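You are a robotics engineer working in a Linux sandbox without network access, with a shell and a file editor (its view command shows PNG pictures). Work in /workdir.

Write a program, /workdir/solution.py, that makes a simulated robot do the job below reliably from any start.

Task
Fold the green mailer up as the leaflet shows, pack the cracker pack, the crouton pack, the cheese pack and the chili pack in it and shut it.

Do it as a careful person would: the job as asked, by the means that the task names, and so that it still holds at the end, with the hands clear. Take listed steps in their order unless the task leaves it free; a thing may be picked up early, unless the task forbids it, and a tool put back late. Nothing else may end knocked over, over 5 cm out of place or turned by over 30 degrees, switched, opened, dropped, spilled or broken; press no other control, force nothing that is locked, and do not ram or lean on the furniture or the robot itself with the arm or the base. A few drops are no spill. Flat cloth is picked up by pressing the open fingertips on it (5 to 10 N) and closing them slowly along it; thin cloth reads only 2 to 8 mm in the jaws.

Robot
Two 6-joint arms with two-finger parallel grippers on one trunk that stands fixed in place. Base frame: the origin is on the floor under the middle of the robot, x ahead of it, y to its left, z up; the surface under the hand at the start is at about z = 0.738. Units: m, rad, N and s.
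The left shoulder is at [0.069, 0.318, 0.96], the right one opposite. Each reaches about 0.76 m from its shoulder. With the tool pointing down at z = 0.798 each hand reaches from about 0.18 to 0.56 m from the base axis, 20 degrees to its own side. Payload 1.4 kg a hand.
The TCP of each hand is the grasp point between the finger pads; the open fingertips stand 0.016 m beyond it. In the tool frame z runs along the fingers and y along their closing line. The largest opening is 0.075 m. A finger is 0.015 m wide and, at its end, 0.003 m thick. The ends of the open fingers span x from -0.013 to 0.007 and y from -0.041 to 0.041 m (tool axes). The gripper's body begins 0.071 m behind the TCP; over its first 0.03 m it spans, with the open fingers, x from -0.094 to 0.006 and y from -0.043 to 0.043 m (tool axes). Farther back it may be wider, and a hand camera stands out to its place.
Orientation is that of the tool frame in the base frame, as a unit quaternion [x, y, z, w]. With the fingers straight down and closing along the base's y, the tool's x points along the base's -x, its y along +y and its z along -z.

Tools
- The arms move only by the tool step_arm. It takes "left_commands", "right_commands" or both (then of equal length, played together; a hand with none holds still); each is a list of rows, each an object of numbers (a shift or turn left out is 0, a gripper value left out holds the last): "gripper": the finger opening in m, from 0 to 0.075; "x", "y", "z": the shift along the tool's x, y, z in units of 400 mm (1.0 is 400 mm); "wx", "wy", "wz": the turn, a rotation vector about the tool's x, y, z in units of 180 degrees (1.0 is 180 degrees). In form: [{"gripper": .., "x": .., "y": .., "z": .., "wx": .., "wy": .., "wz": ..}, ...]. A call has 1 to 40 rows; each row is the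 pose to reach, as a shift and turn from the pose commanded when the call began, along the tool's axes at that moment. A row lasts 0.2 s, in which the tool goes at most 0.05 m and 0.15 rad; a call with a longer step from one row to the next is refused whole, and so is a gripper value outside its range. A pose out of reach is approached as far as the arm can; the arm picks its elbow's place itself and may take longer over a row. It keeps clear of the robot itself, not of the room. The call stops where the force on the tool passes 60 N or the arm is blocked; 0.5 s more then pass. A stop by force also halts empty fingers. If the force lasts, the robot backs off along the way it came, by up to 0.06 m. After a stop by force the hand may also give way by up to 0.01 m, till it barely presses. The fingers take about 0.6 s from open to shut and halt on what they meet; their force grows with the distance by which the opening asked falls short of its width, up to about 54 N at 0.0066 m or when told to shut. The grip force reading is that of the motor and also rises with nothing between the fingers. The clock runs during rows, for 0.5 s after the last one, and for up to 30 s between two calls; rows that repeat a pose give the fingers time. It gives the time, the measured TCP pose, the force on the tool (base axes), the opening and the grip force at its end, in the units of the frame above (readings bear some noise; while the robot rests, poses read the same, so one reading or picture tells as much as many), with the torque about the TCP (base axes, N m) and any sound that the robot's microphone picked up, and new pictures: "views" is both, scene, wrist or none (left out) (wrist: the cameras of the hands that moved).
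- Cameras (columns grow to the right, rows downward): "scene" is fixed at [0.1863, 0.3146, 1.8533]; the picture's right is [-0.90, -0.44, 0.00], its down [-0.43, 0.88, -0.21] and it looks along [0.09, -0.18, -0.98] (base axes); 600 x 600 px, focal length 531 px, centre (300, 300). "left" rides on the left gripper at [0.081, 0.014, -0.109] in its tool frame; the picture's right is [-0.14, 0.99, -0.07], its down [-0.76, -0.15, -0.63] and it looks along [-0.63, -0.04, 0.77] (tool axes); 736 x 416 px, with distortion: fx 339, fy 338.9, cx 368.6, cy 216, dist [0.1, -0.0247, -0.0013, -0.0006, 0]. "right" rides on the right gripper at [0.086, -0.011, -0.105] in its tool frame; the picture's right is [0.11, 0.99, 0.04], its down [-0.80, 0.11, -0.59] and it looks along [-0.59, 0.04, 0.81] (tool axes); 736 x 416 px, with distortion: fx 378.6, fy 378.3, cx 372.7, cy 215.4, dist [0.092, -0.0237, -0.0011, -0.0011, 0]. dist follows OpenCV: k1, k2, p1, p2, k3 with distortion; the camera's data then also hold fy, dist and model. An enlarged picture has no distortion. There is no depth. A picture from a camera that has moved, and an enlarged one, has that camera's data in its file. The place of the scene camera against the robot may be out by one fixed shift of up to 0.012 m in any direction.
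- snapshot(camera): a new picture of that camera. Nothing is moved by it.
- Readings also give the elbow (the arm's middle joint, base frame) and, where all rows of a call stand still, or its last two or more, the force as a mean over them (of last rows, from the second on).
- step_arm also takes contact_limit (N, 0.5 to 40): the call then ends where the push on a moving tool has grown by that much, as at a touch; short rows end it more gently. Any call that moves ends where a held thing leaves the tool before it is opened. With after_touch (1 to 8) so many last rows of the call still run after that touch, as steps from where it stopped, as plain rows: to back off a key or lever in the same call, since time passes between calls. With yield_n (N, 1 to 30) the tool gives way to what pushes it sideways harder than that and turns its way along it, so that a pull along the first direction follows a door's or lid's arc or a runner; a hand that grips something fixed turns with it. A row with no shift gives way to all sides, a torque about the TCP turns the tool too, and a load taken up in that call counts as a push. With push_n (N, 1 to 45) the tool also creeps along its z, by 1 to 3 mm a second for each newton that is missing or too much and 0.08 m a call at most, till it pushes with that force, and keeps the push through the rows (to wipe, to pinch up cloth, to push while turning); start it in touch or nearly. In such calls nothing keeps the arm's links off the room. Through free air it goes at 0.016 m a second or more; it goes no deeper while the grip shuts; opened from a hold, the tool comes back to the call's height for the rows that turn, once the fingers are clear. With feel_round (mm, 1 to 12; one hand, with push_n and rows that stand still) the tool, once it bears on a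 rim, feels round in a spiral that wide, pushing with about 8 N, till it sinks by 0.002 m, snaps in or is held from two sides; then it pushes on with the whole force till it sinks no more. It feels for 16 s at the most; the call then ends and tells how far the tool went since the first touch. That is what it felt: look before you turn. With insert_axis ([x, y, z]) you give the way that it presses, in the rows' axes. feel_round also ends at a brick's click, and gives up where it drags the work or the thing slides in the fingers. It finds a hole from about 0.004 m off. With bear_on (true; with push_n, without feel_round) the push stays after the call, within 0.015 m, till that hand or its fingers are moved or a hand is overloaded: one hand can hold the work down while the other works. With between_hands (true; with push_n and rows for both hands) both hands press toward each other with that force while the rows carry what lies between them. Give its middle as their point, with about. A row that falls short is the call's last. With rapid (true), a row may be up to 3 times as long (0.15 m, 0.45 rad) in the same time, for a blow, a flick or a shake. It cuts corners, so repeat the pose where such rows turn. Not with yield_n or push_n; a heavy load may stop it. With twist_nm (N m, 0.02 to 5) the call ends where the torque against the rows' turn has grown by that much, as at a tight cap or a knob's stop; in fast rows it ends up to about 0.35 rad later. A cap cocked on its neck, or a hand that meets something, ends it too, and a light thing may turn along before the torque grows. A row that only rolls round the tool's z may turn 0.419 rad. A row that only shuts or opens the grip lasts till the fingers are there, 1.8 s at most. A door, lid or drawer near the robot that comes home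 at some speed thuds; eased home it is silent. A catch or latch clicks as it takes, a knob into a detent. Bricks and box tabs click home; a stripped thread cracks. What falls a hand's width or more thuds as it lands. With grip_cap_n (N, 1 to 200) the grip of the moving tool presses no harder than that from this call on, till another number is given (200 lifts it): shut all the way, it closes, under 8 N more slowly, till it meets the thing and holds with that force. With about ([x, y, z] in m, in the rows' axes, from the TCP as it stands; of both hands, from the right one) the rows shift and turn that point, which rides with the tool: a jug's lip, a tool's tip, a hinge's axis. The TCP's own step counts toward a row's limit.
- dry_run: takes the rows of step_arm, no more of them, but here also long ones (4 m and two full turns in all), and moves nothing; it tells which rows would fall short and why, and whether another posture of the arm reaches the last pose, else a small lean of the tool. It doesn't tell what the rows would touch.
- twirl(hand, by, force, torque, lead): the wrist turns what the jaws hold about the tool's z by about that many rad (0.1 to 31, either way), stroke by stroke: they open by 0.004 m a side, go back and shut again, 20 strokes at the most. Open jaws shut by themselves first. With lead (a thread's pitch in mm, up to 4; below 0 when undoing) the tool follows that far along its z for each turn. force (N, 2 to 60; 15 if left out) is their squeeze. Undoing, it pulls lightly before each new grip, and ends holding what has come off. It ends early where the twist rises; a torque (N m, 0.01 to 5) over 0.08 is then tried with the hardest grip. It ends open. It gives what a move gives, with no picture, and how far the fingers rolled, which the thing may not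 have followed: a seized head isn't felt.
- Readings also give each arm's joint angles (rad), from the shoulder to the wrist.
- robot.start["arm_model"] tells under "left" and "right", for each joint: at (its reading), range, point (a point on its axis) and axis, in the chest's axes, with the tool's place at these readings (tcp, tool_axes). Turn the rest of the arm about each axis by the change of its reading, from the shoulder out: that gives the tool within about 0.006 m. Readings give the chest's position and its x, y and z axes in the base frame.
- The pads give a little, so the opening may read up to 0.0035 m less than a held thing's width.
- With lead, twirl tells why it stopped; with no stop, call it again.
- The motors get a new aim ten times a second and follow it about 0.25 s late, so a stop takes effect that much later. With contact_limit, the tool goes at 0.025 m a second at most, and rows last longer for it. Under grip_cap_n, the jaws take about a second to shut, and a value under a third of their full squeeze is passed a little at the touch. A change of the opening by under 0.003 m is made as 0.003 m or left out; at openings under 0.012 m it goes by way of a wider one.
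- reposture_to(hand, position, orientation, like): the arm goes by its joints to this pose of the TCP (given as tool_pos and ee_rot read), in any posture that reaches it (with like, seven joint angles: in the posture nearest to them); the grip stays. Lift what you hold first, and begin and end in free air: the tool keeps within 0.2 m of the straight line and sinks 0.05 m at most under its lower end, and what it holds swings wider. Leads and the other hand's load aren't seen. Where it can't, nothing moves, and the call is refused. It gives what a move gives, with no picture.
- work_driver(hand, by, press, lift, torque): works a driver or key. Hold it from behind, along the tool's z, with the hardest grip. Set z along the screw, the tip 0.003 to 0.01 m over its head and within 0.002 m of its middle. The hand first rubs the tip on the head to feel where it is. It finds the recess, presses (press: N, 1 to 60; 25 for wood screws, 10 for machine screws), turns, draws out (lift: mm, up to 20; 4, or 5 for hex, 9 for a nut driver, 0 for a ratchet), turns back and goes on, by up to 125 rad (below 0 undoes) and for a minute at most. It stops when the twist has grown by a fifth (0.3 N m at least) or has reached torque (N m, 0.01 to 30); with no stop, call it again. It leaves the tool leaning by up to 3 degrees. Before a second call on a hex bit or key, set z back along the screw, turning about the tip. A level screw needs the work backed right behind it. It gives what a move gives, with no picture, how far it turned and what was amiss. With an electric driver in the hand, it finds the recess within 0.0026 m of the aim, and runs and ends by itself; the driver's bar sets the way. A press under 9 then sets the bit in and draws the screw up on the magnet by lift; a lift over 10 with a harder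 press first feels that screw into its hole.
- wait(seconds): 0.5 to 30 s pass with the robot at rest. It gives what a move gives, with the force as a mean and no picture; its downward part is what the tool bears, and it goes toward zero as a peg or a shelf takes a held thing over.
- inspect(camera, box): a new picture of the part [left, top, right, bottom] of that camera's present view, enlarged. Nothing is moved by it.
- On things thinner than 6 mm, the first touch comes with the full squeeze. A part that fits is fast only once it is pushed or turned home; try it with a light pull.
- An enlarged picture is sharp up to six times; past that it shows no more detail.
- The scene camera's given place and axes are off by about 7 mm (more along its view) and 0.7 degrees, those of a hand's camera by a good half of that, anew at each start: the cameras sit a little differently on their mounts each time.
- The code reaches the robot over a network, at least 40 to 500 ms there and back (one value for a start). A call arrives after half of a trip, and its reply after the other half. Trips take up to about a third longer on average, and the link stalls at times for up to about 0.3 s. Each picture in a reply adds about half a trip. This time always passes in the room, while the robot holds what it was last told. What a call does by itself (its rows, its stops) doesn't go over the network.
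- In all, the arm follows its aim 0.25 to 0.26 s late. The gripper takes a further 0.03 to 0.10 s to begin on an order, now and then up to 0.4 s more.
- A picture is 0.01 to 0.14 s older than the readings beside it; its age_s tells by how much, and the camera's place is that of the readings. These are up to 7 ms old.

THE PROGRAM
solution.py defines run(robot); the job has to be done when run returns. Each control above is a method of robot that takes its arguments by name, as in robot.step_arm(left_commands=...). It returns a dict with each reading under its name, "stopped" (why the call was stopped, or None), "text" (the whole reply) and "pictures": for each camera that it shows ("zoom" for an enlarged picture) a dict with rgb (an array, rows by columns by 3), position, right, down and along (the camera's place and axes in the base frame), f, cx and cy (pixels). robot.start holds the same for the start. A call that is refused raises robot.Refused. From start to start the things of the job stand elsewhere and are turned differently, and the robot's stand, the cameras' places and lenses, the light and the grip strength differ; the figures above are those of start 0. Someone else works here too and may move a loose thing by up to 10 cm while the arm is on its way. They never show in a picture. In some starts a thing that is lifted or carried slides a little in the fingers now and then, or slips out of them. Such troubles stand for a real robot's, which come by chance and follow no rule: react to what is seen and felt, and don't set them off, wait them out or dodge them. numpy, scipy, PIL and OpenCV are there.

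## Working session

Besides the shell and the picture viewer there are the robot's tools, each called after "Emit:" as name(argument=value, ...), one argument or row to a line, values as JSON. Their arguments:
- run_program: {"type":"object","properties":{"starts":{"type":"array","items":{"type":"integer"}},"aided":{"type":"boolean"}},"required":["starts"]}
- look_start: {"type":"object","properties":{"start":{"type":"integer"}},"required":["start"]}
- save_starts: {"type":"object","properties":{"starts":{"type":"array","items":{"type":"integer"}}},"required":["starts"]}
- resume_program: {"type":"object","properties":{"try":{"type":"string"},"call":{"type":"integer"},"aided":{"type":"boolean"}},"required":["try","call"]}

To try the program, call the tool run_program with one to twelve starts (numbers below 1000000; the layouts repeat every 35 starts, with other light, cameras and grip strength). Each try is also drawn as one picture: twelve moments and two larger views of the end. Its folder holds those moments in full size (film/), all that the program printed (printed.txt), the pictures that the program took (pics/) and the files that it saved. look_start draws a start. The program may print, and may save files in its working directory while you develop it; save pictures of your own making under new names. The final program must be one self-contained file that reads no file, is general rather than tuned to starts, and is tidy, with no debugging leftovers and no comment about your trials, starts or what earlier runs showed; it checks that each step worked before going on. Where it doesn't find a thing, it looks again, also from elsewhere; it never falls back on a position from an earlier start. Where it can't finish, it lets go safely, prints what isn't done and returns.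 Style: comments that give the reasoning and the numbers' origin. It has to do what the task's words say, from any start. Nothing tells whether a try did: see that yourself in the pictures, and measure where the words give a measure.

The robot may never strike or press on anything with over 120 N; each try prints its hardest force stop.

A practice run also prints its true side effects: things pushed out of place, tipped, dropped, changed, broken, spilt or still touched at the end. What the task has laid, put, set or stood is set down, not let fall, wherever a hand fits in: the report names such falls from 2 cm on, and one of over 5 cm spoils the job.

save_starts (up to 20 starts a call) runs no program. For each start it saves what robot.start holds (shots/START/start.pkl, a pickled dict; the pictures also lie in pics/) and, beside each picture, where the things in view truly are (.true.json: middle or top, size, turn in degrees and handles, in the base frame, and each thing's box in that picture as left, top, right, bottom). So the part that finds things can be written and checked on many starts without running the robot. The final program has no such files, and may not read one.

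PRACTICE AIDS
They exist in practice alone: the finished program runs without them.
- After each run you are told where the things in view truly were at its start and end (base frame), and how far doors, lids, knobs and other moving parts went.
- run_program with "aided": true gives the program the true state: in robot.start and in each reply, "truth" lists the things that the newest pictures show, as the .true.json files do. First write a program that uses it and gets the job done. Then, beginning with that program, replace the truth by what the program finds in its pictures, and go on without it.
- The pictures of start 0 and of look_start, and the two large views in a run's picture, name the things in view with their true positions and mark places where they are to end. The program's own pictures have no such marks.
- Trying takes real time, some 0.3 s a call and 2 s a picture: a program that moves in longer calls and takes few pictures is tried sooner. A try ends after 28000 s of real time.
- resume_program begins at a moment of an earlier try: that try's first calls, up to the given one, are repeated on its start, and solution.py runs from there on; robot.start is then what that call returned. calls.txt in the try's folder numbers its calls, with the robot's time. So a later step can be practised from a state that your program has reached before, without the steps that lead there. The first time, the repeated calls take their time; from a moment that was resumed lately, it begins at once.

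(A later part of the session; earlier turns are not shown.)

```bash
cd /workdir && cat src/f_shut.py && cat tmp/t16.py
```

```text
# ---------------------------------------------------------------- shutting

RIM = 66.0                             # the height of the tray's walls
HINGE = Crease((0, 64, 64.6), UP, 184, np.array([0.0, -1.0, 0.0]))      # of the lid
SHUT_X = 460       # any nearer, the hands that turn the lid would bring their cameras to the chest


def flap_edge(lid, flap):
    """The middle of the tuck flap's free edge at these angles."""
    return HINGE.at(lid, 124.6) + 58 * HINGE.along(lid + flap)


def flat_on(lean):
    """Axes of the left hand that turn its fingers' flat side to the tray, leaning off it."""
    return rx(lean) @ ry(-35) @ downward(180)


class Closer(Packer):
    """Shuts the lid with its wings and its tuck flap inside. The right hand holds the mailer,
    and the left one works near it, or the mailer would swivel."""

    def wing_aim(self, side, wing, lid, press=0, **more):
        """The aim that grips a wing by its corner. The hand stands 38 degrees off the crease, which
        its sloping side must not cross, and leans 77 at most, or its camera meets the table."""
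        folded = rx(lid) @ rz(-side * wing)
        axes = folded @ ry(min(38, 77 - lid) * side) @ downward(90 * side - 90)
        tip = HINGE.centre + (92.2 * side, 0, 0) + folded @ (40 * side, 0, 90) + axes @ (3, 0, 10)
        return self.mailer.aim(tip, axes, -press * UP, pace=6, **more)

    def take_wing(self, side):
        name = SIDE_NAME[side] + " lid wing"
        self.grip(side, lambda: self.wing_aim(side, self.mailer[name], self.mailer["lid"]),
                  lid=(0, 40), **{name: (0, 90)})
        return self.mailer[name]

    def leave_wing(self, side):
        eased = Aim(*self.arms[side].place(), pace=8)
        self.rig.go(side, eased, replace(eased, grip=20))
        self.rig.go(side, *[eased.shifted(self.mailer.axes @ by, grip=20) for by in (
            (0, -32, 10), (50 * side, -32, 15), (110 * side, -20, 70))])

    def wings_in(self):
        """Both hands fold the wings and by them bring the lid half down, where they enter the
        tray. The right one stays, as the lid would spring up again."""
        def both(*rows, **options):
            self.rig.move({side: [self.wing_aim(side, max(wing, start[side]), *row) for wing, *row in rows]
                           for side in self.arms}, **options)

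        for _ in range(3):
            self.square_up(20)
            start = {side: self.take_wing(side) for side in (RIGHT, LEFT)}
            # It is lifted a little on the way to its place; dragged by its lid, it would tip over.
            both(*[(wing, 0, 0.5) for wing in np.linspace(0, 95, 9)], (95, 0, -4), (95, 0, -4))
            self.mailer.update({"left lid wing": 89, "right lid wing": 89}, **self.square(SHUT_X))
            both(*[(95, 0, -4)] * 3, (95, 0, 0), (95, 10, 2), (95, 20, 2), (95, 30, 3))
            # For the last of the way the grip is light, so that the wings can turn in it.
            both((95, 30, 3), (94, 40, 4), *[(92, 52, 5)] * 10, grip_cap_n=5)
            self.pinch(RIGHT)
            self.leave_wing(LEFT)
            self.look([LEFT], lid=(0, 70))
            # A wing that comes down on a wall stops the lid before 30 degrees.
            if self.mailer["lid"] > 36:
                return
            self.leave_wing(RIGHT)
            self.look(lid=(0, 40), left_lid_wing=(30, 90), right_lid_wing=(30, 90))
        raise Trouble("the lid's wings won't enter the tray")

    def lid_aim(self, lid, press, x=60):
        """The right fingertips bear on the lid. Pushing straight down they would slide off it,
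        and square to it they would shove the mailer away; so they push in between."""
        return self.mailer.aim(HINGE.at(lid, 98, 2) + (x, 0, 0), ry(40) @ downward(-90),
                               press * HINGE.along(150 + lid / 3), pace=5)

    def lower_lid(self):
        """Half open, the lid is too steep to be pressed on. So the left hand draws it down by
        its flap, and only then hands it over to the right fingertips."""
        def aim(lid, press=0):
            slope = lid - max(lid - 46, 0) * 0.3      # a flap bent ahead would tip the mailer
            tip = HINGE.at(lid, 124.6) + 30 * HINGE.along(slope) + (-45, 0, 0)
            return self.mailer.aim(tip, rx(slope) @ ry(-25) @ downward(180), -press * UP, pace=6)

        self.grip(LEFT, lambda: aim(self.mailer["lid"] - 2), 52, lid=(30, 70))
        self.leave_wing(RIGHT)
        self.rig.go(LEFT, *[aim(lid, 3) for lid in np.linspace(self.mailer["lid"], 70, 4)])
        self.look([RIGHT], lid=(50, 85))
        self.come_down(RIGHT, *[self.lid_aim(self.mailer["lid"] - 2, f) for f in (0, 3, 3)], height=75)
        loose = Aim(*self.arms[LEFT].place(), pace=10)
        self.rig.go(LEFT, loose, replace(loose, grip=50), loose.shifted(-52 * loose.axes[:, 2], grip=50),
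                    loose.shifted(self.mailer.axes @ (-100, -45, 60), grip=50, pace=25))

    def bend_flap(self):
        """The right hand presses the lid home, and the left one bends the flap down over the
        front wall, which breaks its crease."""
        def aim(angle, share=1.3):      # an unbroken crease takes more than it yields at
            return self.mailer.aim(edge.at(angle, 40, 4), flat_on(10), share * edge.push(angle, 40), pace=6)

        edge = Crease((35, -65.5, 64), (0, -1, 0), 175, -UP)
        self.rig.go(RIGHT, *[self.lid_aim(a, 4) for a in np.linspace(self.mailer["lid"], 88, 4)],
                    *[self.lid_aim(90, 20)] * 3)
        self.look([LEFT], lid=(60, 92))
        self.come_down(LEFT, aim(-18), height=60)
        self.braced(LEFT, *map(aim, np.linspace(0, 60, 6)), aim(60), aim(60), aim(40, 0.4), aim(0))
        self.rig.go(LEFT, aim(-18).shifted(self.mailer.axes @ (-80, -40, 70), pace=20))
        self.withdraw(sides=[LEFT])
        self.rig.go(RIGHT, self.lid_aim(88, 3), self.lid_aim(72, 1), self.lid_aim(55, 0))
        self.let_go(RIGHT)

    def flap_seen(self, sides=(LEFT, RIGHT)):
        """Where the flap's edge is. From the sides, lid and flap show in profile."""
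        self.rig.move({side: [self.mailer.aim((200 * side, -80, 150), ry(25 * side) @ downward(90 * side - 90),
                                              grip=75, swing=True, pace=40)] * 2 for side in sides})
        self.measure([self.rig.view(side) for side in sides], lid=(35, 95), tuck_flap=(4, 112))
        return flap_edge(self.mailer["lid"], self.mailer["tuck flap"])

    def raise_lid(self):
        """Lifts the lid by the flap's edge, which leans on the side of the left fingers."""
        def aim(lid, push, back=0):
            _, y, z = flap_edge(lid, self.mailer["tuck flap"])
            return self.mailer.aim((38, y + 2 - back, max(z - 24, 10)), flat_on(30), (0, push, push / 2), pace=6)

        lids = [lid for lid in np.arange(self.mailer["lid"], 40, -2)
                if flap_edge(lid, self.mailer["tuck flap"])[2] < 128]
        self.come_down(LEFT, aim(lids[0], 0, 42), height=90)
        self.braced(LEFT, aim(lids[0], 0, 6), *map(aim, lids, np.linspace(2.5, 1, len(lids))))
        self.lift_off(LEFT, self.mailer.axes @ (-60, -55, 60))

    def shoehorn(self):
        """Folds the flap under by its edge, with the side of the left fingers, and sets these just
        inside the front wall, where they will guide it down."""
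        def aim(y, z, lean, push, lift=0.0):
            return self.mailer.aim((38, y, z), flat_on(lean), (0, push, lift), pace=5)

        _, y, z = flap_edge(self.mailer["lid"], self.mailer["tuck flap"]) - (0, 4, 16)
        self.come_down(LEFT, aim(y - 18, z, 0, 0), height=70)
        # The crease yields at 3.7 N square to the flap's edge; end on, it takes more at first.
        push = 3.4
        self.braced(LEFT, aim(y, z, 0, 2), aim(y + 8, z - 2, 0, 5.5, -1), aim(-78, 82, 10, 4.2))
        for _ in range(4):
            self.braced(LEFT, *[aim(-50, 78, 17, push, 0.3)] * 2)
            lag = -50 - self.mailer.local(self.arms[LEFT].place()[0])[1]
            if lag < 2.5:
                break
            push += min(0.25 * lag, 2)
        self.braced(LEFT, aim(-50, 60, 17, push, -0.5), *[aim(-51, 48, 17, push - 1, -1.5)] * 2,
                    *[aim(-55, 48, 22, 0, -1)] * 3)
        self.lift_off(RIGHT, self.mailer.axes @ (40, 0, 100))

    def tuck_in(self, edge):
        rim = self.mailer.aim((99, 0, RIM), ry(40) @ downward(-90), pace=10)
        self.rig.go(RIGHT, rim.shifted(rim.axes @ (0, 0, -70), swing=True, pace=40))
        self.come_down(RIGHT, *[replace(rim, force=-f * UP) for f in (0, 3, 25)], height=12)
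        # The lid has to rise as the flap is pushed under it. For that the flap's edge must stand
        # 35 mm higher than the lid's crease, and the wings' friction may keep it lower.
        for _ in range(3):
            if edge[2] < 100:
                self.raise_lid()
                edge = self.flap_seen([LEFT])
        self.shoehorn()
        # At 72 degrees the flap is 20 mm down in the tray, and the fingers must make room.
        self.come_down(RIGHT, *[self.lid_aim(*row) for row in (
            (56, 0), (62, 4), (68, 6), (72, 7), (72, 7))], height=45)
        horn = self.arms[LEFT].aim
        self.rig.go(LEFT, horn.shifted(self.mailer.axes @ (0, -12, 40), force=2 * UP),
                    horn.shifted(self.mailer.axes @ (-70, -35, 90), pace=25))
        self.rig.go(RIGHT, self.lid_aim(82, 7), *[self.lid_aim(90, 9)] * 3)
        self.let_go(RIGHT)

    def shut(self):
        self.wings_in()
        self.lower_lid()
        self.bend_flap()
        pressed = False
        for _ in range(7):
            edge = self.flap_seen()
            if edge[1] < -72 or edge[2] > RIM - 10:         # not in the tray
                self.tuck_in(edge)
                pressed = False
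            elif pressed and self.mailer["lid"] > 87:
                self.withdraw()
                return
            else:
                self.come_down(RIGHT, *[self.lid_aim(a, f, 0) for a, f in (
                    (78, 0), (88, 4), (90, 15), (90, 15))], height=50)
                self.let_go(RIGHT)
                pressed = True
        raise Trouble("the lid won't stay shut")


# ---------------------------------------------------------------- the job

class Job(Closer):
    def steps(self):
        return [("finding the mailer and the packs", self.survey),
                ("laying the mailer out", self.lay_out),
                ("folding the mailer up", self.fold_tray),
                ("packing the four packs", self.pack_up),
                ("shutting the lid", self.shut)]

    def give_up(self):
        """Puts back what is held and takes the hands away, as far as they can still be moved."""
        for side in self.arms:
            with suppress(Trouble, self.rig.robot.Refused):
                if self.load and self.load[0] == side:
                    home = self.load[1]
                    self.rig.go(side, self.arms[side].aim.shifted(80 * UP), home.shifted(80 * UP, swing=True))
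                    self.set_down(side, home, 75)
                self.let_go(side)


def run(robot):
    job = Job(robot)
    steps = job.steps()
    for done, (_, step) in enumerate(steps):
        try:
            step()
        except (Trouble, robot.Refused) as trouble:
            job.give_up()
            print(f"Stopped, as {trouble}. Not done: {', '.join(what for what, _ in steps[done:])}.")
            return
    print("The mailer is folded, packed and shut.")
import sys,glob,re,numpy as np,pickle
for d in sorted(glob.glob('runs/08[67]_start*')):
    t=open(d+'/log.txt').read();m=re.search(r'CK packed .*est\((.*?)\) d\((.*?)\).*\n.*\n   P \d+ (.*)',t)
    if not m: continue
    e=np.array(m[1].split(),float);o=np.array(m[2].split(),float);X=[]
    for n,p,y,tl in re.findall(r'(cr\w+)\[(.*?)\] (\S+) t(\S+)',m[3]):
        p=np.array(p.split(),float);X.append(((complex(*p[:2])*np.exp(1j*np.radians(e[2]))-complex(*o[:2]))*np.exp(-1j*np.radians(e[2]+o[3]))).real)
    X.sort();S=t[t.index('CK tray'):m.start()].split('\n')
    P=[p[2] for p in pickle.load(open(d+'/ck_packed.pkl','rb'))[1]['packs']][:2];P.sort(key=lambda p:-p['y'])
    I=[i for i,l in enumerate(S) if 'set_down:9' in l and abs(int(re.search(r'tip\[(\S+)',l)[1]))<90][:2];out=d[5:].replace('_start','.')
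    for i,x,p,c in zip(I,X,P,(-1,1)):
        l=S[i-1];tip=int(re.search(r'tip\[(\S+)',l)[1]);off=int(re.search(r'off\[(\S+)',l)[1]);dn=int(re.search(r'd\((\S+)',l)[1]);side=-1 if ' l ' in l else 1
        k=max(j for j in range(i) if S[j].startswith('LOOK'));do=int(re.search(r'd\((\S+)',S[k-1])[1]);tg=c*(p['length']/2+4)
        out+=' | %s L%.0f held %3.0f near-far %3d lag %2d err %3.0f'%('lr'[side>0],p['length'],(tg-(tip-off))*side,do-dn,off,x-tg)
    print(out)
```

```bash
cd /workdir && python3 tmp/t16.py; cat src/c_setup.py
```

```text
086.35 | l L76 held  -1 near-far  -2 lag  1 err  -4 | r L73 held   0 near-far   1 lag -1 err  -1
086.37 | l L79 held  -5 near-far  -2 lag  0 err  -6 | l L77 held  -1 near-far  -2 lag  1 err  -2
086.39 | l L80 held   6 near-far  -1 lag  0 err   2 | l L82 held  -5 near-far  -3 lag  1 err  -8
086.40 | l L81 held  -1 near-far  -1 lag  2 err  -1 | r L83 held  -1 near-far   3 lag -3 err   7
086.45 | l L76 held  13 near-far  -1 lag  1 err   9 | r L76 held   0 near-far   2 lag -3 err   4
087.36 | l L75 held   3 near-far  -1 lag  1 err   1 | r L74 held   3 near-far   2 lag  0 err   4
087.38 | l L77 held  22 near-far   0 lag -1 err  16 | l L79 held   5 near-far  -2 lag  3 err  -3
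087.41 | l L81 held   2 near-far  -1 lag  3 err   3 | r L81 held   5 near-far   3 lag -3 err  -3
087.43 | l L75 held  -2 near-far  -4 lag  3 err  -3 | r L76 held   0 near-far   4 lag -3 err   1
087.44 | l L76 held   3 near-far  -3 lag  0 err  -4 | r L73 held  -0 near-far   1 lag  0 err  -1
087.47 | l L83 held   2 near-far  -3 lag  2 err  -0 | l L80 held   0 near-far  -6 lag  1 err  -3
087.48 | l L81 held  -4 near-far  -2 lag  1 err -10 | l L81 held  -3 near-far  -3 lag  1 err -11
087.49 | l L71 held  -2 near-far  -5 lag  2 err  -7 | r L73 held   1 near-far   2 lag -2 err   1
087.51 | l L73 held   2 near-far  -2 lag  1 err  -2 | r L75 held  15 near-far   2 lag -1 err -13
087.52 | l L78 held   3 near-far  -2 lag  3 err   5 | r L78 held   1 near-far   2 lag -3 err  -0
087.53 | l L77 held   7 near-far   0 lag  1 err   4 | l L74 held  -0 near-far  -2 lag  2 err  -5
087.54 | l L78 held   8 near-far  -3 lag  3 err   7 | l L77 held  -1 near-far  -2 lag  4 err   3
# ---------------------------------------------------------------- getting ready

CAMERA = np.array([83.0, 0.0, -123.0])           # of a hand: tool axes, from the tip
SIGHT = 30.0       # the angle from the fingers' line at which it sees best between them
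NOMINAL_TABLE = 738.0
WORK_X = 395       # of the middle of the floor: there the arms have most room for every fold
CHEST = 160        # how far the robot's chest reaches ahead
LEAST_X = 338      # any nearer, a hand hardly fits between the chest and the flat front wall
PACK_GRIP = 1.5    # ample for a thin carton of a few grams, which 10 N would crush
# The ways to hold a pack, the best first: how far the hand leans to its camera's side, and
# whether it grips the ends. Leaning farther, the camera or the fingers' slope meets the table.
ANY_HOLD = tuple(product((20, 10, 30, 0, 38, -15, 45, -28), (False, True)))


def plan_pushes(blank, goal, table, barred):
    """A few pushes on its edges that bring the flat blank to the goal: (point, way, poses).

    A fingertip slides on the board as easily as the board on the table, so it can't be dragged.
    Pushed slowly, its middle (60 mm toward the lid) goes along the force, and it turns by the
    force's lever over the square of its radius of gyration (150 mm). Places are complex here."""
    def pose_of(thing):
        return complex(*thing.at(0, 60, 0)[:2]), np.exp(1j * np.radians(thing["yaw"]))

    def miss(place, spin):
        cramped = np.maximum(min(LEAST_X, goal["x"]) - (place - 60j * spin).real, 0)
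        return np.hypot(abs(place - end), 170 * np.angle(spin / end_spin)) + 4 * cramped

    edges = [(233.8, 180), (233.8 + 50j, 180), (205 + 59.5j, -90), (205 - 59.5j, 90),
             (159.5 + 95j, 180), (159.5 - 95j, 180), (30 - 126.4j, 90), (85 - 126.4j, 90),
             (146 + 205j, 180), (87.7 + 278j, 180), (45 + 309.6j, -90)]
    edges += [(-np.conj(point), 180 - normal) for point, normal in edges]
    points, ways = np.array([(point - 60j, np.exp(1j * np.radians(normal + slant)))
                             for point, normal in edges for slant in (-14, 0, 14)
                             if all(abs(point - complex(*bar[:2])) > 1 for bar in barred)]).T[..., None]
    curl = (np.conj(points) * ways).imag / 150 ** 2 + 1e-9
    spins = np.exp(1j * curl * np.r_[0:40:8, 40:161:15] / abs(ways + 1j * curl * points))
    shifts = ways * (spins - 1) / (1j * curl)
    hull = cv2.convexHull(np.float32(CORNERS[:, :2]))[:, 0] @ (1, 1j) - 60j
    ahead = np.exp(-1j * np.radians(table.yaw))
    (end, end_spin), start = pose_of(goal), pose_of(blank)
    # It may come up to the leaflet, as closely as the map tells, or stay as near as it is.
    limit = max(table.leaflet + CELL, ((start[0] + start[1] * hull) * ahead).real.max() + 1)
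    beam, best = [(*start, [])], (miss(*start), [])
    for depth in range(1, 7):
        place, spin = np.array([state[:2] for state in beam]).T[..., None, None]
        place, spin = place + spin * shifts, spin * spins
        finger = place + spin * (points - 12 * ways)
        depth_of = (finger * ahead).real
        allowed = ((finger.real > CHEST + 70) & (depth_of < table.leaflet - 60)
                   & ((place * ahead).real > table.edge + 70)
                   & (((place[..., None] + spin[..., None] * hull) * ahead).real.max(-1) < limit))
        # All through a push, one arm reaches the finger's place, either on the table or off it.
        allowed = np.any([np.logical_and.accumulate(
            allowed & ground & (abs(abs(finger - shoulder) - 392) < 182), -1)
            for shoulder in (60 + 300j, 60 - 300j)
            for ground in (depth_of > table.edge + 15, depth_of < table.edge - 35)], 0)
        misses = np.where(allowed, miss(place, spin), np.inf)
        misses[..., 0] = np.inf
        order = np.argsort(misses, None)[:np.isfinite(misses).sum()]
        if not len(order):
            break
        kinds = (np.round(place / 20) + 1000 * np.round(np.angle(spin) / 0.1)).flat[order]
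        kept = order[np.sort(np.unique(kinds, return_index=True)[1])[:150]]
        beam = [(place[b, k, n], spin[b, k, n], beam[b][2] + [(k, place[b, k, :n + 1], spin[b, k, :n + 1])])
                for b, k, n in zip(*np.unravel_index(kept, misses.shape))]
        # One more push has to gain 7 mm, and a miss of 8 mm is as good as none.
        best = min(best, (max(miss(*beam[0][:2]), 8) + 7 * depth, beam[0][2]), key=lambda plan: plan[0])
    return [(np.array([points[k, 0].real, points[k, 0].imag + 60, 0]),
             np.array([ways[k, 0].real, ways[k, 0].imag, 0]),
             [blank.but(dict(x=p.real, y=p.imag, yaw=np.angle(s, deg=True)))
              for p, s in zip(places - 60j * turns, turns)]) for k, places, turns in best[1]]


class Bench:
    """The robot at its table: looking, calibrating, and moving the blank and the packs about."""

    def __init__(self, robot):
        self.rig = Rig(robot)
        self.arms = self.rig.arms
        self.mailer = Mailer(x=400, z=NOMINAL_TABLE, yaw=-90)    # only where to look at first
        self.table, self.batches, self.packs = None, [], []
        self.load = None               # the hand that holds a pack, and the aim it took it up at

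    def outlook(self, side, target=None, y=None):
        """The hand's place out of the way, from which its camera looks at the target."""
        target = self.mailer.at(0, 0, 30) if target is None else target
        camera = np.array([190.0, -265.0 * side if y is None else y, self.mailer["z"] + 310])
        ray = target - camera
        lean = np.clip(np.degrees(np.arctan2(np.hypot(*ray[:2]), -ray[2])) - SIGHT, 8, 60)
        axes = rz(np.clip(heading(ray), -80, 80)) @ ry(-lean) @ downward(180)
        return Aim(camera - axes @ CAMERA, axes, grip=75, swing=True, pace=40)

    def withdraw(self, target=None, sides=(LEFT, RIGHT)):
        self.rig.move({side: [self.outlook(side, target)] * 2 for side in sides})
        for side in sides:
            self.rig.anchor(side)

    def lookout(self, side, bearing):
        """A high place from which the hand's camera sweeps the table at a bearing outward."""
        axes = rz(-side * bearing) @ downward(180)
        return Aim(self.arms[side].shoulder - 215 * axes[:, 0] + 20 * UP, axes, grip=75, swing=True, pace=40)

    def locate_blank(self):
        """Finds the flat blank anew, with whichever camera shows it."""
        for side, bearing in ((0, 0), (LEFT, -35), (RIGHT, -35), (LEFT, 15), (RIGHT, 15)):
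            if side:
                self.rig.move({side: [self.lookout(side, bearing)], -side: [self.lookout(-side, 15)]})
            view = self.rig.view(side) if side else self.rig.overview()
            blank = find_blank(view, self.mailer["z"])
            if blank:
                self.mailer = blank.fitted([view], STANCE)
                return
        raise Trouble("the flat mailer is nowhere to be seen")

    def sighting_places(self, side, count):
        """Places from which the hand's camera sees the blank, in postures far apart."""
        arm, dice, aims = self.arms[side], np.random.default_rng(len(self.batches)), []
        bearing = heading(self.mailer.at(0, 0, 0) - arm.shoulder)
        for lean, tilt, roll, x, y, reach in dice.uniform((-10, -45, -95, -50, 0, 250),
                                                          (40, 45, 95, 50, 90, 420), (600, 6)):
            axes = rz(bearing) @ ry(-lean) @ rx(tilt) @ downward(180 + roll)
            ray = axes @ (-sin(SIGHT), 0, cos(SIGHT))
            camera = self.mailer.at(x, y, 0) - reach * ray
            aim = Aim(camera - axes @ CAMERA, axes, grip=75, swing=True, pace=40)
            wrist = aim.tip - axes @ WRIST_TO_TIP
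            # Well over the table, and clear of the leaflet, the robot's chest and the other arm.
            if (ray[2] < -0.62 and aim.tip[2] > self.mailer["z"] + 90 and arm.margin(aim) > 0.1
                    and all(200 < p[0] < 580 and side * p[1] < 190 for p in (aim.tip, camera, wrist))):
                aims.append(aim)
        postures = np.array([arm.command(aim) for aim in aims]) * (2, 2, 1.5, 1.5, 1.5, 0.7)
        chosen = [0]
        while len(chosen) < count:
            chosen.append(np.linalg.norm(postures[:, None] - postures[chosen], axis=-1).min(1).argmax())
        return [aims[i] for i in sorted(chosen, key=lambda i: postures[i, 5])]

    def calibrate(self, count):
        """Learns both arms' errors from pictures of the flat blank, which it also locates."""
        for _ in range(3):
            views = []
            for side in (LEFT, RIGHT):
                self.rig.go(-side, self.lookout(-side, 45))
                for aim in self.sighting_places(side, count) + [self.outlook(side)]:
                    self.rig.go(side, aim, aim)
                    views.append(self.rig.view(side))
            self.rig.go(RIGHT, self.lookout(RIGHT, 15))
            # The fits are made twice: the second starts so near that it can't go astray.
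            for _ in range(2):
                sightings = [(view, sight_blank(view, self.mailer)) for view in views]
                batch = [(view, *seen) for view, seen in sightings if seen]
                if batch:
                    self.mailer = calibrate(list(self.arms.values()), self.batches + [batch])
            batch = [(view, place, axes) for view, place, axes in batch
                     if np.linalg.norm(self.mailer.local(view.position + view.axes @ place)) < 4]
            # They disagree if someone has moved the blank meanwhile.
            if len(batch) >= 0.8 * len(views):
                self.batches.append(batch)
                return views
            self.locate_blank()
        raise Trouble("the hands' cameras don't agree on where the mailer lies")

    def survey(self):
        """Calibrates the arms and maps the table."""
        self.rig.move({side: [self.lookout(side, 15)] for side in self.arms})
        for side in self.arms:
            self.rig.anchor(side)
        self.locate_blank()
        self.table = Table(self.calibrate(7) + self.sweep(), self.mailer)
        self.packs = self.table.packs
        self.take_stock()

    def sweep(self):
        """Views of the whole table."""
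        views = []
        for bearings in ((55, -45), (15, -10), (-25, 25)):
            self.rig.move({side: [self.lookout(side, bearing)] * 2
                           for side, bearing in zip((LEFT, RIGHT), bearings)})
            views += [self.rig.view(side) for side in self.arms]
        self.withdraw(np.array([550, 0, self.mailer["z"]]))
        return views + [self.rig.view(side) for side in self.arms] + [self.rig.overview()]

    # ------------------------------------------------------------ laying the blank out

    def workplace(self):
        """Where the blank is best folded: between the arms, its lid away from them."""
        table, options = self.table, []
        for x in range(300, 530, 5):
            for y in range(-60, 61, 10):
                for yaw in range(-125, -54, 5):
                    blank = self.mailer.but(dict(x=x, y=y, yaw=yaw))
                    ahead = blank.at(0, 0, 0) @ table.ahead + CORNERS @ (table.ahead @ blank.axes)
                    # The blank keeps off the leaflet and the chest, and its walls lie on the
                    # table where they are held down.
                    gap = table.leaflet - ahead.max()
                    lacks = [-gap, (12 - gap) / 10, (LEAST_X - x) / 2]
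                    lacks += [table.edge - blank.at(side * a, b, 0) @ table.ahead
                              for side in (LEFT, RIGHT) for a, b in ((0, -122), (100, -80), (235, 0))]
                    options.append((20 * np.maximum(lacks, 0).sum() + abs(x - WORK_X) + 1.5 * abs(y)
                                    + 6 * abs(yaw + 90), len(options), blank))
        return min(options)[2]

    def nudge_blank(self, point, way, poses):
        """Pushes the blank's edge at this point with a fingertip, so that it takes the poses."""
        def path(side, bearing, lean):
            aims = []
            for pose, back in [(poses[0], 16)] + [(pose, 3) for pose in poses]:
                tip = pose.at(*(point - back * way))
                tip -= 12 * UP * (tip @ self.table.ahead < self.table.edge - 15)   # an overhang droops
                out = heading(tip - self.arms[side].shoulder)
                axes = rz(out) @ ry(-lean) @ rz(-out) @ pose.axes @ downward(heading(way) + bearing)
                aims.append(Aim(tip, axes, pose.axes @ way * 1.2 * bool(aims) - 2 * UP, pace=9))
            arm = self.arms[side]
            nearest = min((aim.tip + np.vstack(hand_shape(0, 0)[2:]) @ aim.axes.T)[:, 0].min() for aim in aims)
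            room = min(arm.margin(*aims), (nearest - CHEST - 10) / 150, 0.15)
            digging = max(abs(arm.digging(aim, poses[0].axes @ way)) for aim in (aims[0], aims[-1]))
            return min(room, 5 * room) - 0.3 * digging ** 2 - abs(lean) / 600, side, aims

        # Any side of the fingers may lead but their sloping one, which would ride up.
        _, side, aims = max((path(side, bearing, lean) for side in self.arms for lean in range(-20, 21, 10)
                             for bearing in (90, -90, 45, -45, 0)), key=lambda option: option[0])
        self.rig.go(-side, self.lookout(-side, 15))
        self.come_down(side, aims[0], *aims)
        self.lift_off(side, 70 * UP)

    def come_down(self, side, *aims, height=90):
        """Brings the hand over the first aim, where the fingers take their opening, and on."""
        self.rig.go(side, aims[0].shifted(height * UP, force=0 * UP, swing=True, pace=40))
        self.rig.go(side, *[aims[0].shifted(10 * UP, force=0 * UP, pace=25)] * 2)
        self.rig.settle(side)
        return self.rig.go(side, *aims)

    def lift_off(self, side, by):
        """Takes the force off where the hand stands, so that it flicks nothing, and leaves."""
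        arm = self.arms[side]
        eased = Aim(*arm.place(), grip=arm.aim.grip, pace=10)
        self.rig.go(side, eased, eased.shifted(by * 0.2), eased.shifted(by, pace=30))

    def find_again(self):
        """Updates the flat blank's pose."""
        self.withdraw(self.mailer.at(0, 40, 0))
        views = [self.rig.view(side) for side in self.arms]
        guesses = [self.mailer] + [find_blank(view, self.mailer["z"]) for view in views]
        self.mailer = min((guess.fitted(views, STANCE) for guess in guesses if guess),
                          key=lambda blank: blank.mismatch(views))

    def lay_out(self):
        """Clears the workplace of packs and slides the blank there."""
        goal, barred = self.workplace(), []
        for _ in range(20):
            before, pushes = self.mailer, plan_pushes(self.mailer, goal, self.table, barred)
            if self.clear_way([pose for push in pushes for pose in push[2]] + [goal],
                              pushes[0][2] if pushes else [self.mailer]):
                self.find_again()
            elif pushes and len(barred) < 4:
                point, _, poses = pushes[0]
                self.nudge_blank(*pushes[0])
                self.find_again()
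                # A push that comes to nothing isn't tried again.
                gone, meant = (np.linalg.norm(pose.at(*point) - before.at(*point))
                               for pose in (self.mailer, poses[-1]))
                if gone < meant / 4:
                    barred.append(point)
            else:
                break
        self.calibrate(5)

    # ------------------------------------------------------------ handling the packs

    def in_tray(self, pack):
        return self.mailer["front wall"] > 0 and all(np.abs(self.mailer.local(pack.at(0, 0, 0)))[:2] < (110, 70))

    def grasps(self, pack, side, holds):
        """The aims for the best of these holds that the hand can take, its tips 5 mm off the ground.

        The jaws open 75 mm, so they clear the ends of a pack of up to 67."""
        def possible(aim):
            tips = [aim.tip + end * (aim.grip / 2 + 2) * aim.axes[:, 1] for end in (-1, 1)]
            return (self.arms[side].margin(aim, aim.shifted(60 * UP)) > 0.1
                    and (aim.tip + aim.axes @ CAMERA)[0] > CHEST + 40
                    and not any(self.mailer.in_way_of(aim.shifted(up * UP)) for up in (0, 40, 80))
                    and not any(other.covers(tip, 3) for tip in tips
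                                for other in self.packs if other is not pack))

        for lean, endwise in holds:
            opening = min(pack["length" if endwise else "width"] + 12, 75) if self.in_tray(pack) else 75
            aims = [pack.aim((0, 0, 5 + BOARD * self.in_tray(pack)),
                             rz(end + 90 * endwise) @ ry(lean) @ downward(0), grip=opening)
                    for end in (0, 180) if pack["length"] < 67 or not endwise or len(holds) == 1]
            if any(map(possible, aims)):
                return list(filter(possible, aims))
        return []

    def nearer_arm(self, pack):
        return LEFT if pack["y"] > 0 else RIGHT

    def reach_for(self, side, tip, **more):
        """An aim at this point with the fingers as steep as the arm's reach lets them be."""
        arm = self.arms[side]
        for lean in range(10, 66, 5):
            aim = Aim(tip, rz(heading(tip - arm.shoulder)) @ ry(-lean) @ downward(180 + side * 80), **more)
            if arm.margin(aim) > 0.05:
                break
        return aim

    def sight_pack(self, pack, side):
        """Updates the pack from the hand's present view; False if that doesn't show it."""
        others = [other for other in self.packs if other is not pack]
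        found = packs_in(self.rig.view(side), pack["z"], [other for other in others if other["stowed"]])
        found = [seen for seen in found if distance(seen, pack) < 160
                 and all(distance(seen, other) > 35 for other in others if not other["stowed"])]
        if found:
            seen = min(found, key=lambda seen: distance(seen, pack))
            # One that is partly hidden seems smaller, and may seem turned.
            if pack["whole"] and (pack["length"] > seen["length"] + 6 or pack["width"] > seen["width"] + 5):
                seen = dict(x=seen["x"], y=seen["y"], yaw=pack["yaw"] + wrap(
                    seen["yaw"] - pack["yaw"], 90 if seen["length"] < pack["width"] + 8 else 180))
            pack.update(seen, whole=pack["whole"] or seen["whole"])
        return bool(found)

    def stray_packs(self, known):
        """Searches the whole table for packs other than the known ones."""
        return [seen for seen in Table(self.sweep(), self.mailer).packs
                if distance(seen, self.mailer) > 85 and all(distance(seen, pack) > 45 for pack in known)]

    def approach(self, pack, side, holds):
        """Looks at the pack from over it, or else from farther off. False if it isn't seen."""
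        if self.arms[-side].aim.tip[2] < pack["z"] + 150:
            self.withdraw(sides=[-side])
        grasps = self.grasps(pack, side, holds) or self.grasps(pack, side, ANY_HOLD)
        # From a hand that leans far to its camera's side, the pack's top shows only its gloss.
        for aim in [aim for aim in grasps if aim.axes[2, 0] > -sin(25)] + [
                self.reach_for(side, pack.at(0, 0, PACK_HEIGHT), grip=75)]:
            over = aim.shifted(aim.axes @ (22, 0, -85))
            while self.mailer.in_way_of(over.shifted(-15 * UP)) or over.tip[2] < pack["z"] + 60:
                over = over.shifted(15 * UP)
            self.rig.go(side, replace(over, swing=True), over)
            if self.sight_pack(pack, side):
                return True
        self.withdraw(pack.at(0, 0, 0), [side])
        return self.sight_pack(pack, side)

    def shove(self, pack, side):
        """Slides a pack that can't be gripped where it lies toward free table in easy reach."""
        arm, options = self.arms[side], []
        for bearing in range(0, 360, 30):
            # The leaning fingers are laid over its edge, which they hook.
            way = pack.axes @ rz(bearing)[:, 0]
            rim = min(np.array([pack["length"], pack["width"]]) / 2 / np.abs(way @ pack.axes + 1e-6)[:2])
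            hook = pack.at(0, 0, PACK_HEIGHT - 6) - (rim + 14) * way
            aims = [self.reach_for(side, hook + 30 * UP, swing=True, pace=20),
                    self.reach_for(side, hook, force=-1.5 * UP, pace=6),
                    self.reach_for(side, hook + 90 * way, force=way - 1.5 * UP, pace=8)]
            spots = pack.at(0, 0, 0) + np.outer((25, 50, 75), way)
            lacks = [45 - self.table.clearance([self.mailer], spots), 50 - self.table.room(spots)]
            lacks += [2 * (95 - np.linalg.norm(spots - other.at(0, 0, 0), axis=1))
                      for other in self.packs if other is not pack]
            cost = (np.linalg.norm((spots[-1] - arm.shoulder)[:2] - (360, 0))
                    + 2 * np.maximum(lacks, 0).sum() + 1000 * max(-arm.margin(*aims), 0)
                    + 500 * sum(map(self.mailer.in_way_of, aims)))
            options.append((cost, bearing, aims))
        self.rig.go(side, *min(options)[2])
        self.lift_off(side, 70 * UP)

    def clasp(self, side, span):
        """Closes the jaws on a pack of about this span; tells whether they found it.

        They move by 3 mm at the least, which may add 10 N whatever their cap. So they open and
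        close in turn, a millimetre farther each time, till they feel the pack."""
        arm = self.arms[side]
        for size in range(min(round(span) + 4, 69), round(span) - 8, -1):
            for opening in (size + 6, size + 0.5):
                self.rig.go(side, *[replace(arm.aim, grip=opening)] * 3, grip_cap_n=PACK_GRIP + 0.5)
            if arm.squeeze > PACK_GRIP:
                return True
        return False

    def holds(self, side):
        return self.arms[side].squeeze > PACK_GRIP / 3

    def pick(self, pack, holds=ANY_HOLD):
        """Takes the pack up; returns the hand's side, and its aim in the pack's own frame."""
        for _ in range(16):
            side, before = self.nearer_arm(pack), copy(pack)
            arm = self.arms[side]
            if not self.approach(pack, side, holds):
                strays = self.stray_packs([other for other in self.packs if other is not pack])
                if not strays:
                    raise Trouble("a pack is no longer to be seen")
                found = min(strays, key=lambda seen: distance(seen, pack))
                pack.update({name: found[name] for name in STANCE})
                continue
            if distance(pack, before) > 15 or abs(wrap(pack["yaw"] - before["yaw"], 180)) > 15:
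                continue
            grasps = self.grasps(pack, side, holds)
            if not grasps:
                if self.grasps(pack, side, ANY_HOLD):
                    self.set_aside(pack, [self.mailer])
                elif self.in_tray(pack):
                    break
                else:
                    self.shove(pack, side)
                continue
            grasp = max(grasps, key=lambda aim: np.trace(aim.axes.T @ arm.aim.axes))
            hold = Aim(pack.local(grasp.tip), pack.axes.T @ grasp.axes)
            self.rig.go(side, grasp.shifted(60 * UP, swing=True), *[grasp.shifted(24 * UP, pace=20)] * 2)
            self.rig.settle(side)
            self.rig.go(side, replace(grasp, pace=10), grasp)
            # A finger that has come down on the pack stands 12 mm too high. One that bears on the
            # ground is eased, or its friction would be taken for the pack.
            lag = arm.place()[0][2] - grasp.tip[2]
            if 2 < lag < 8:
                self.rig.go(side, grasp.shifted(lag * UP))
            if lag < 8 and self.clasp(side, np.abs(hold.axes[:2, 1]) @ (pack["length"], pack["width"])):
                self.load, arm.lost_at = (side, arm.aim), None
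                if self.carry(pack, side, arm.aim.shifted(15 * UP, pace=15)):
                    return side, hold
            self.rig.go(side, *[replace(arm.aim, grip=grasp.grip)] * 2, grasp.shifted(45 * UP))
        raise Trouble("a pack won't be picked up")

    def carry(self, pack, side, *aims):
        """Leads the held pack along. False if it slips out; it is then to be sought there."""
        arm = self.arms[side]
        self.rig.go(side, *[replace(aim, grip=arm.aim.grip) for aim in aims])
        if not self.holds(side):
            pack["x"], pack["y"], _ = arm.place()[0] if arm.lost_at is None else arm.lost_at
            self.load = None
        return self.holds(side)

    def set_down(self, side, aim, opening, height=8):
        """Lowers the held pack toward this aim till it bears on something, and lets go.

        A free hand lags by up to 3 mm; 5 mm of lag are about 1 N more on the pack."""
        arm = self.arms[side]
        for up in range(height, -9, -4):
            self.rig.go(side, aim.shifted(up * UP, grip=arm.aim.grip, pace=12))
            if arm.place()[0][2] > arm.aim.tip[2] + 5:
                break
        self.rig.go(side, arm.aim.shifted(3 * UP, grip=opening))
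        self.load = None
        self.rig.go(side, arm.aim, arm.aim.shifted(32 * UP, pace=10))

    def set_aside(self, pack, route):
        """Moves the pack to free table in easy reach, well off these poses of the mailer."""
        side, hold = self.pick(pack)
        arm, grid = self.arms[side], self.table.grid
        reach = np.linalg.norm((grid - arm.shoulder)[..., :2], axis=-1)
        lacks = [(120 - self.table.clearance(route, grid)) / 2, 60 - self.table.room(grid),
                 reach - 500, 290 - reach, 320 - grid[..., 0]]
        lacks += [110 - np.linalg.norm(grid - other.at(0, 0, 0), axis=-1)
                  for other in self.packs if other is not pack]
        cost = 40 * np.maximum(lacks, 0).sum(0) + np.linalg.norm(grid[..., :2] - (420, -330 * side), axis=-1)
        # It is carried over the other packs, and over the tray's walls if it lay near them.
        height = 85 if self.mailer["front wall"] and distance(pack, self.mailer) < 200 else 35
        for spot, roll in product(grid.reshape(-1, 3)[np.argsort(cost, None)[:3000]], (0, 40, -40, 80, -80)):
            pack.update(x=spot[0], y=spot[1],
                        yaw=heading(arm.shoulder - spot) + roll - heading(hold.axes[:, 0]))
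            aim = pack.aim(hold.tip, hold.axes)
            if arm.margin(aim, aim.shifted(90 * UP)) > 0.15:
                break
        pack["moves"] += 1
        if self.carry(pack, side, self.load[1].shifted(height * UP),
                      aim.shifted(height * UP, swing=True, pace=25), aim.shifted(20 * UP)):
            self.set_down(side, aim, 75)
        self.rig.go(side, aim.shifted(90 * UP, grip=75))

    def take_stock(self):
        """Looks at each pack from near, which tells its size and that it is one."""
        for _ in range(3):
            for pack in [pack for pack in self.packs if not pack["sure"]]:
                side = self.nearer_arm(pack)
                for _ in range(3):
                    pack["sure"] = self.approach(pack, side, ANY_HOLD)
                    if pack["whole"] or not pack["sure"]:
                        break
                self.withdraw(sides=[side])
            self.packs = [pack for pack in self.packs if pack["sure"]]
            if len(self.packs) == 4:
                return
            self.packs += self.stray_packs(self.packs)
        raise Trouble("there aren't four packs to be seen")

    def clear_way(self, route, next_poses):
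        """Sets the packs that lie near the blank's next poses aside, off all its route.

        Tells whether there were any."""
        near = [pack for pack in self.packs
                if pack["moves"] < 3 and self.table.clearance(next_poses, pack.at(0, 0, 0)) < 75]
        for pack in sorted(near, key=lambda pack: pack["x"]):
            self.set_aside(pack, route)
        return bool(near)
```

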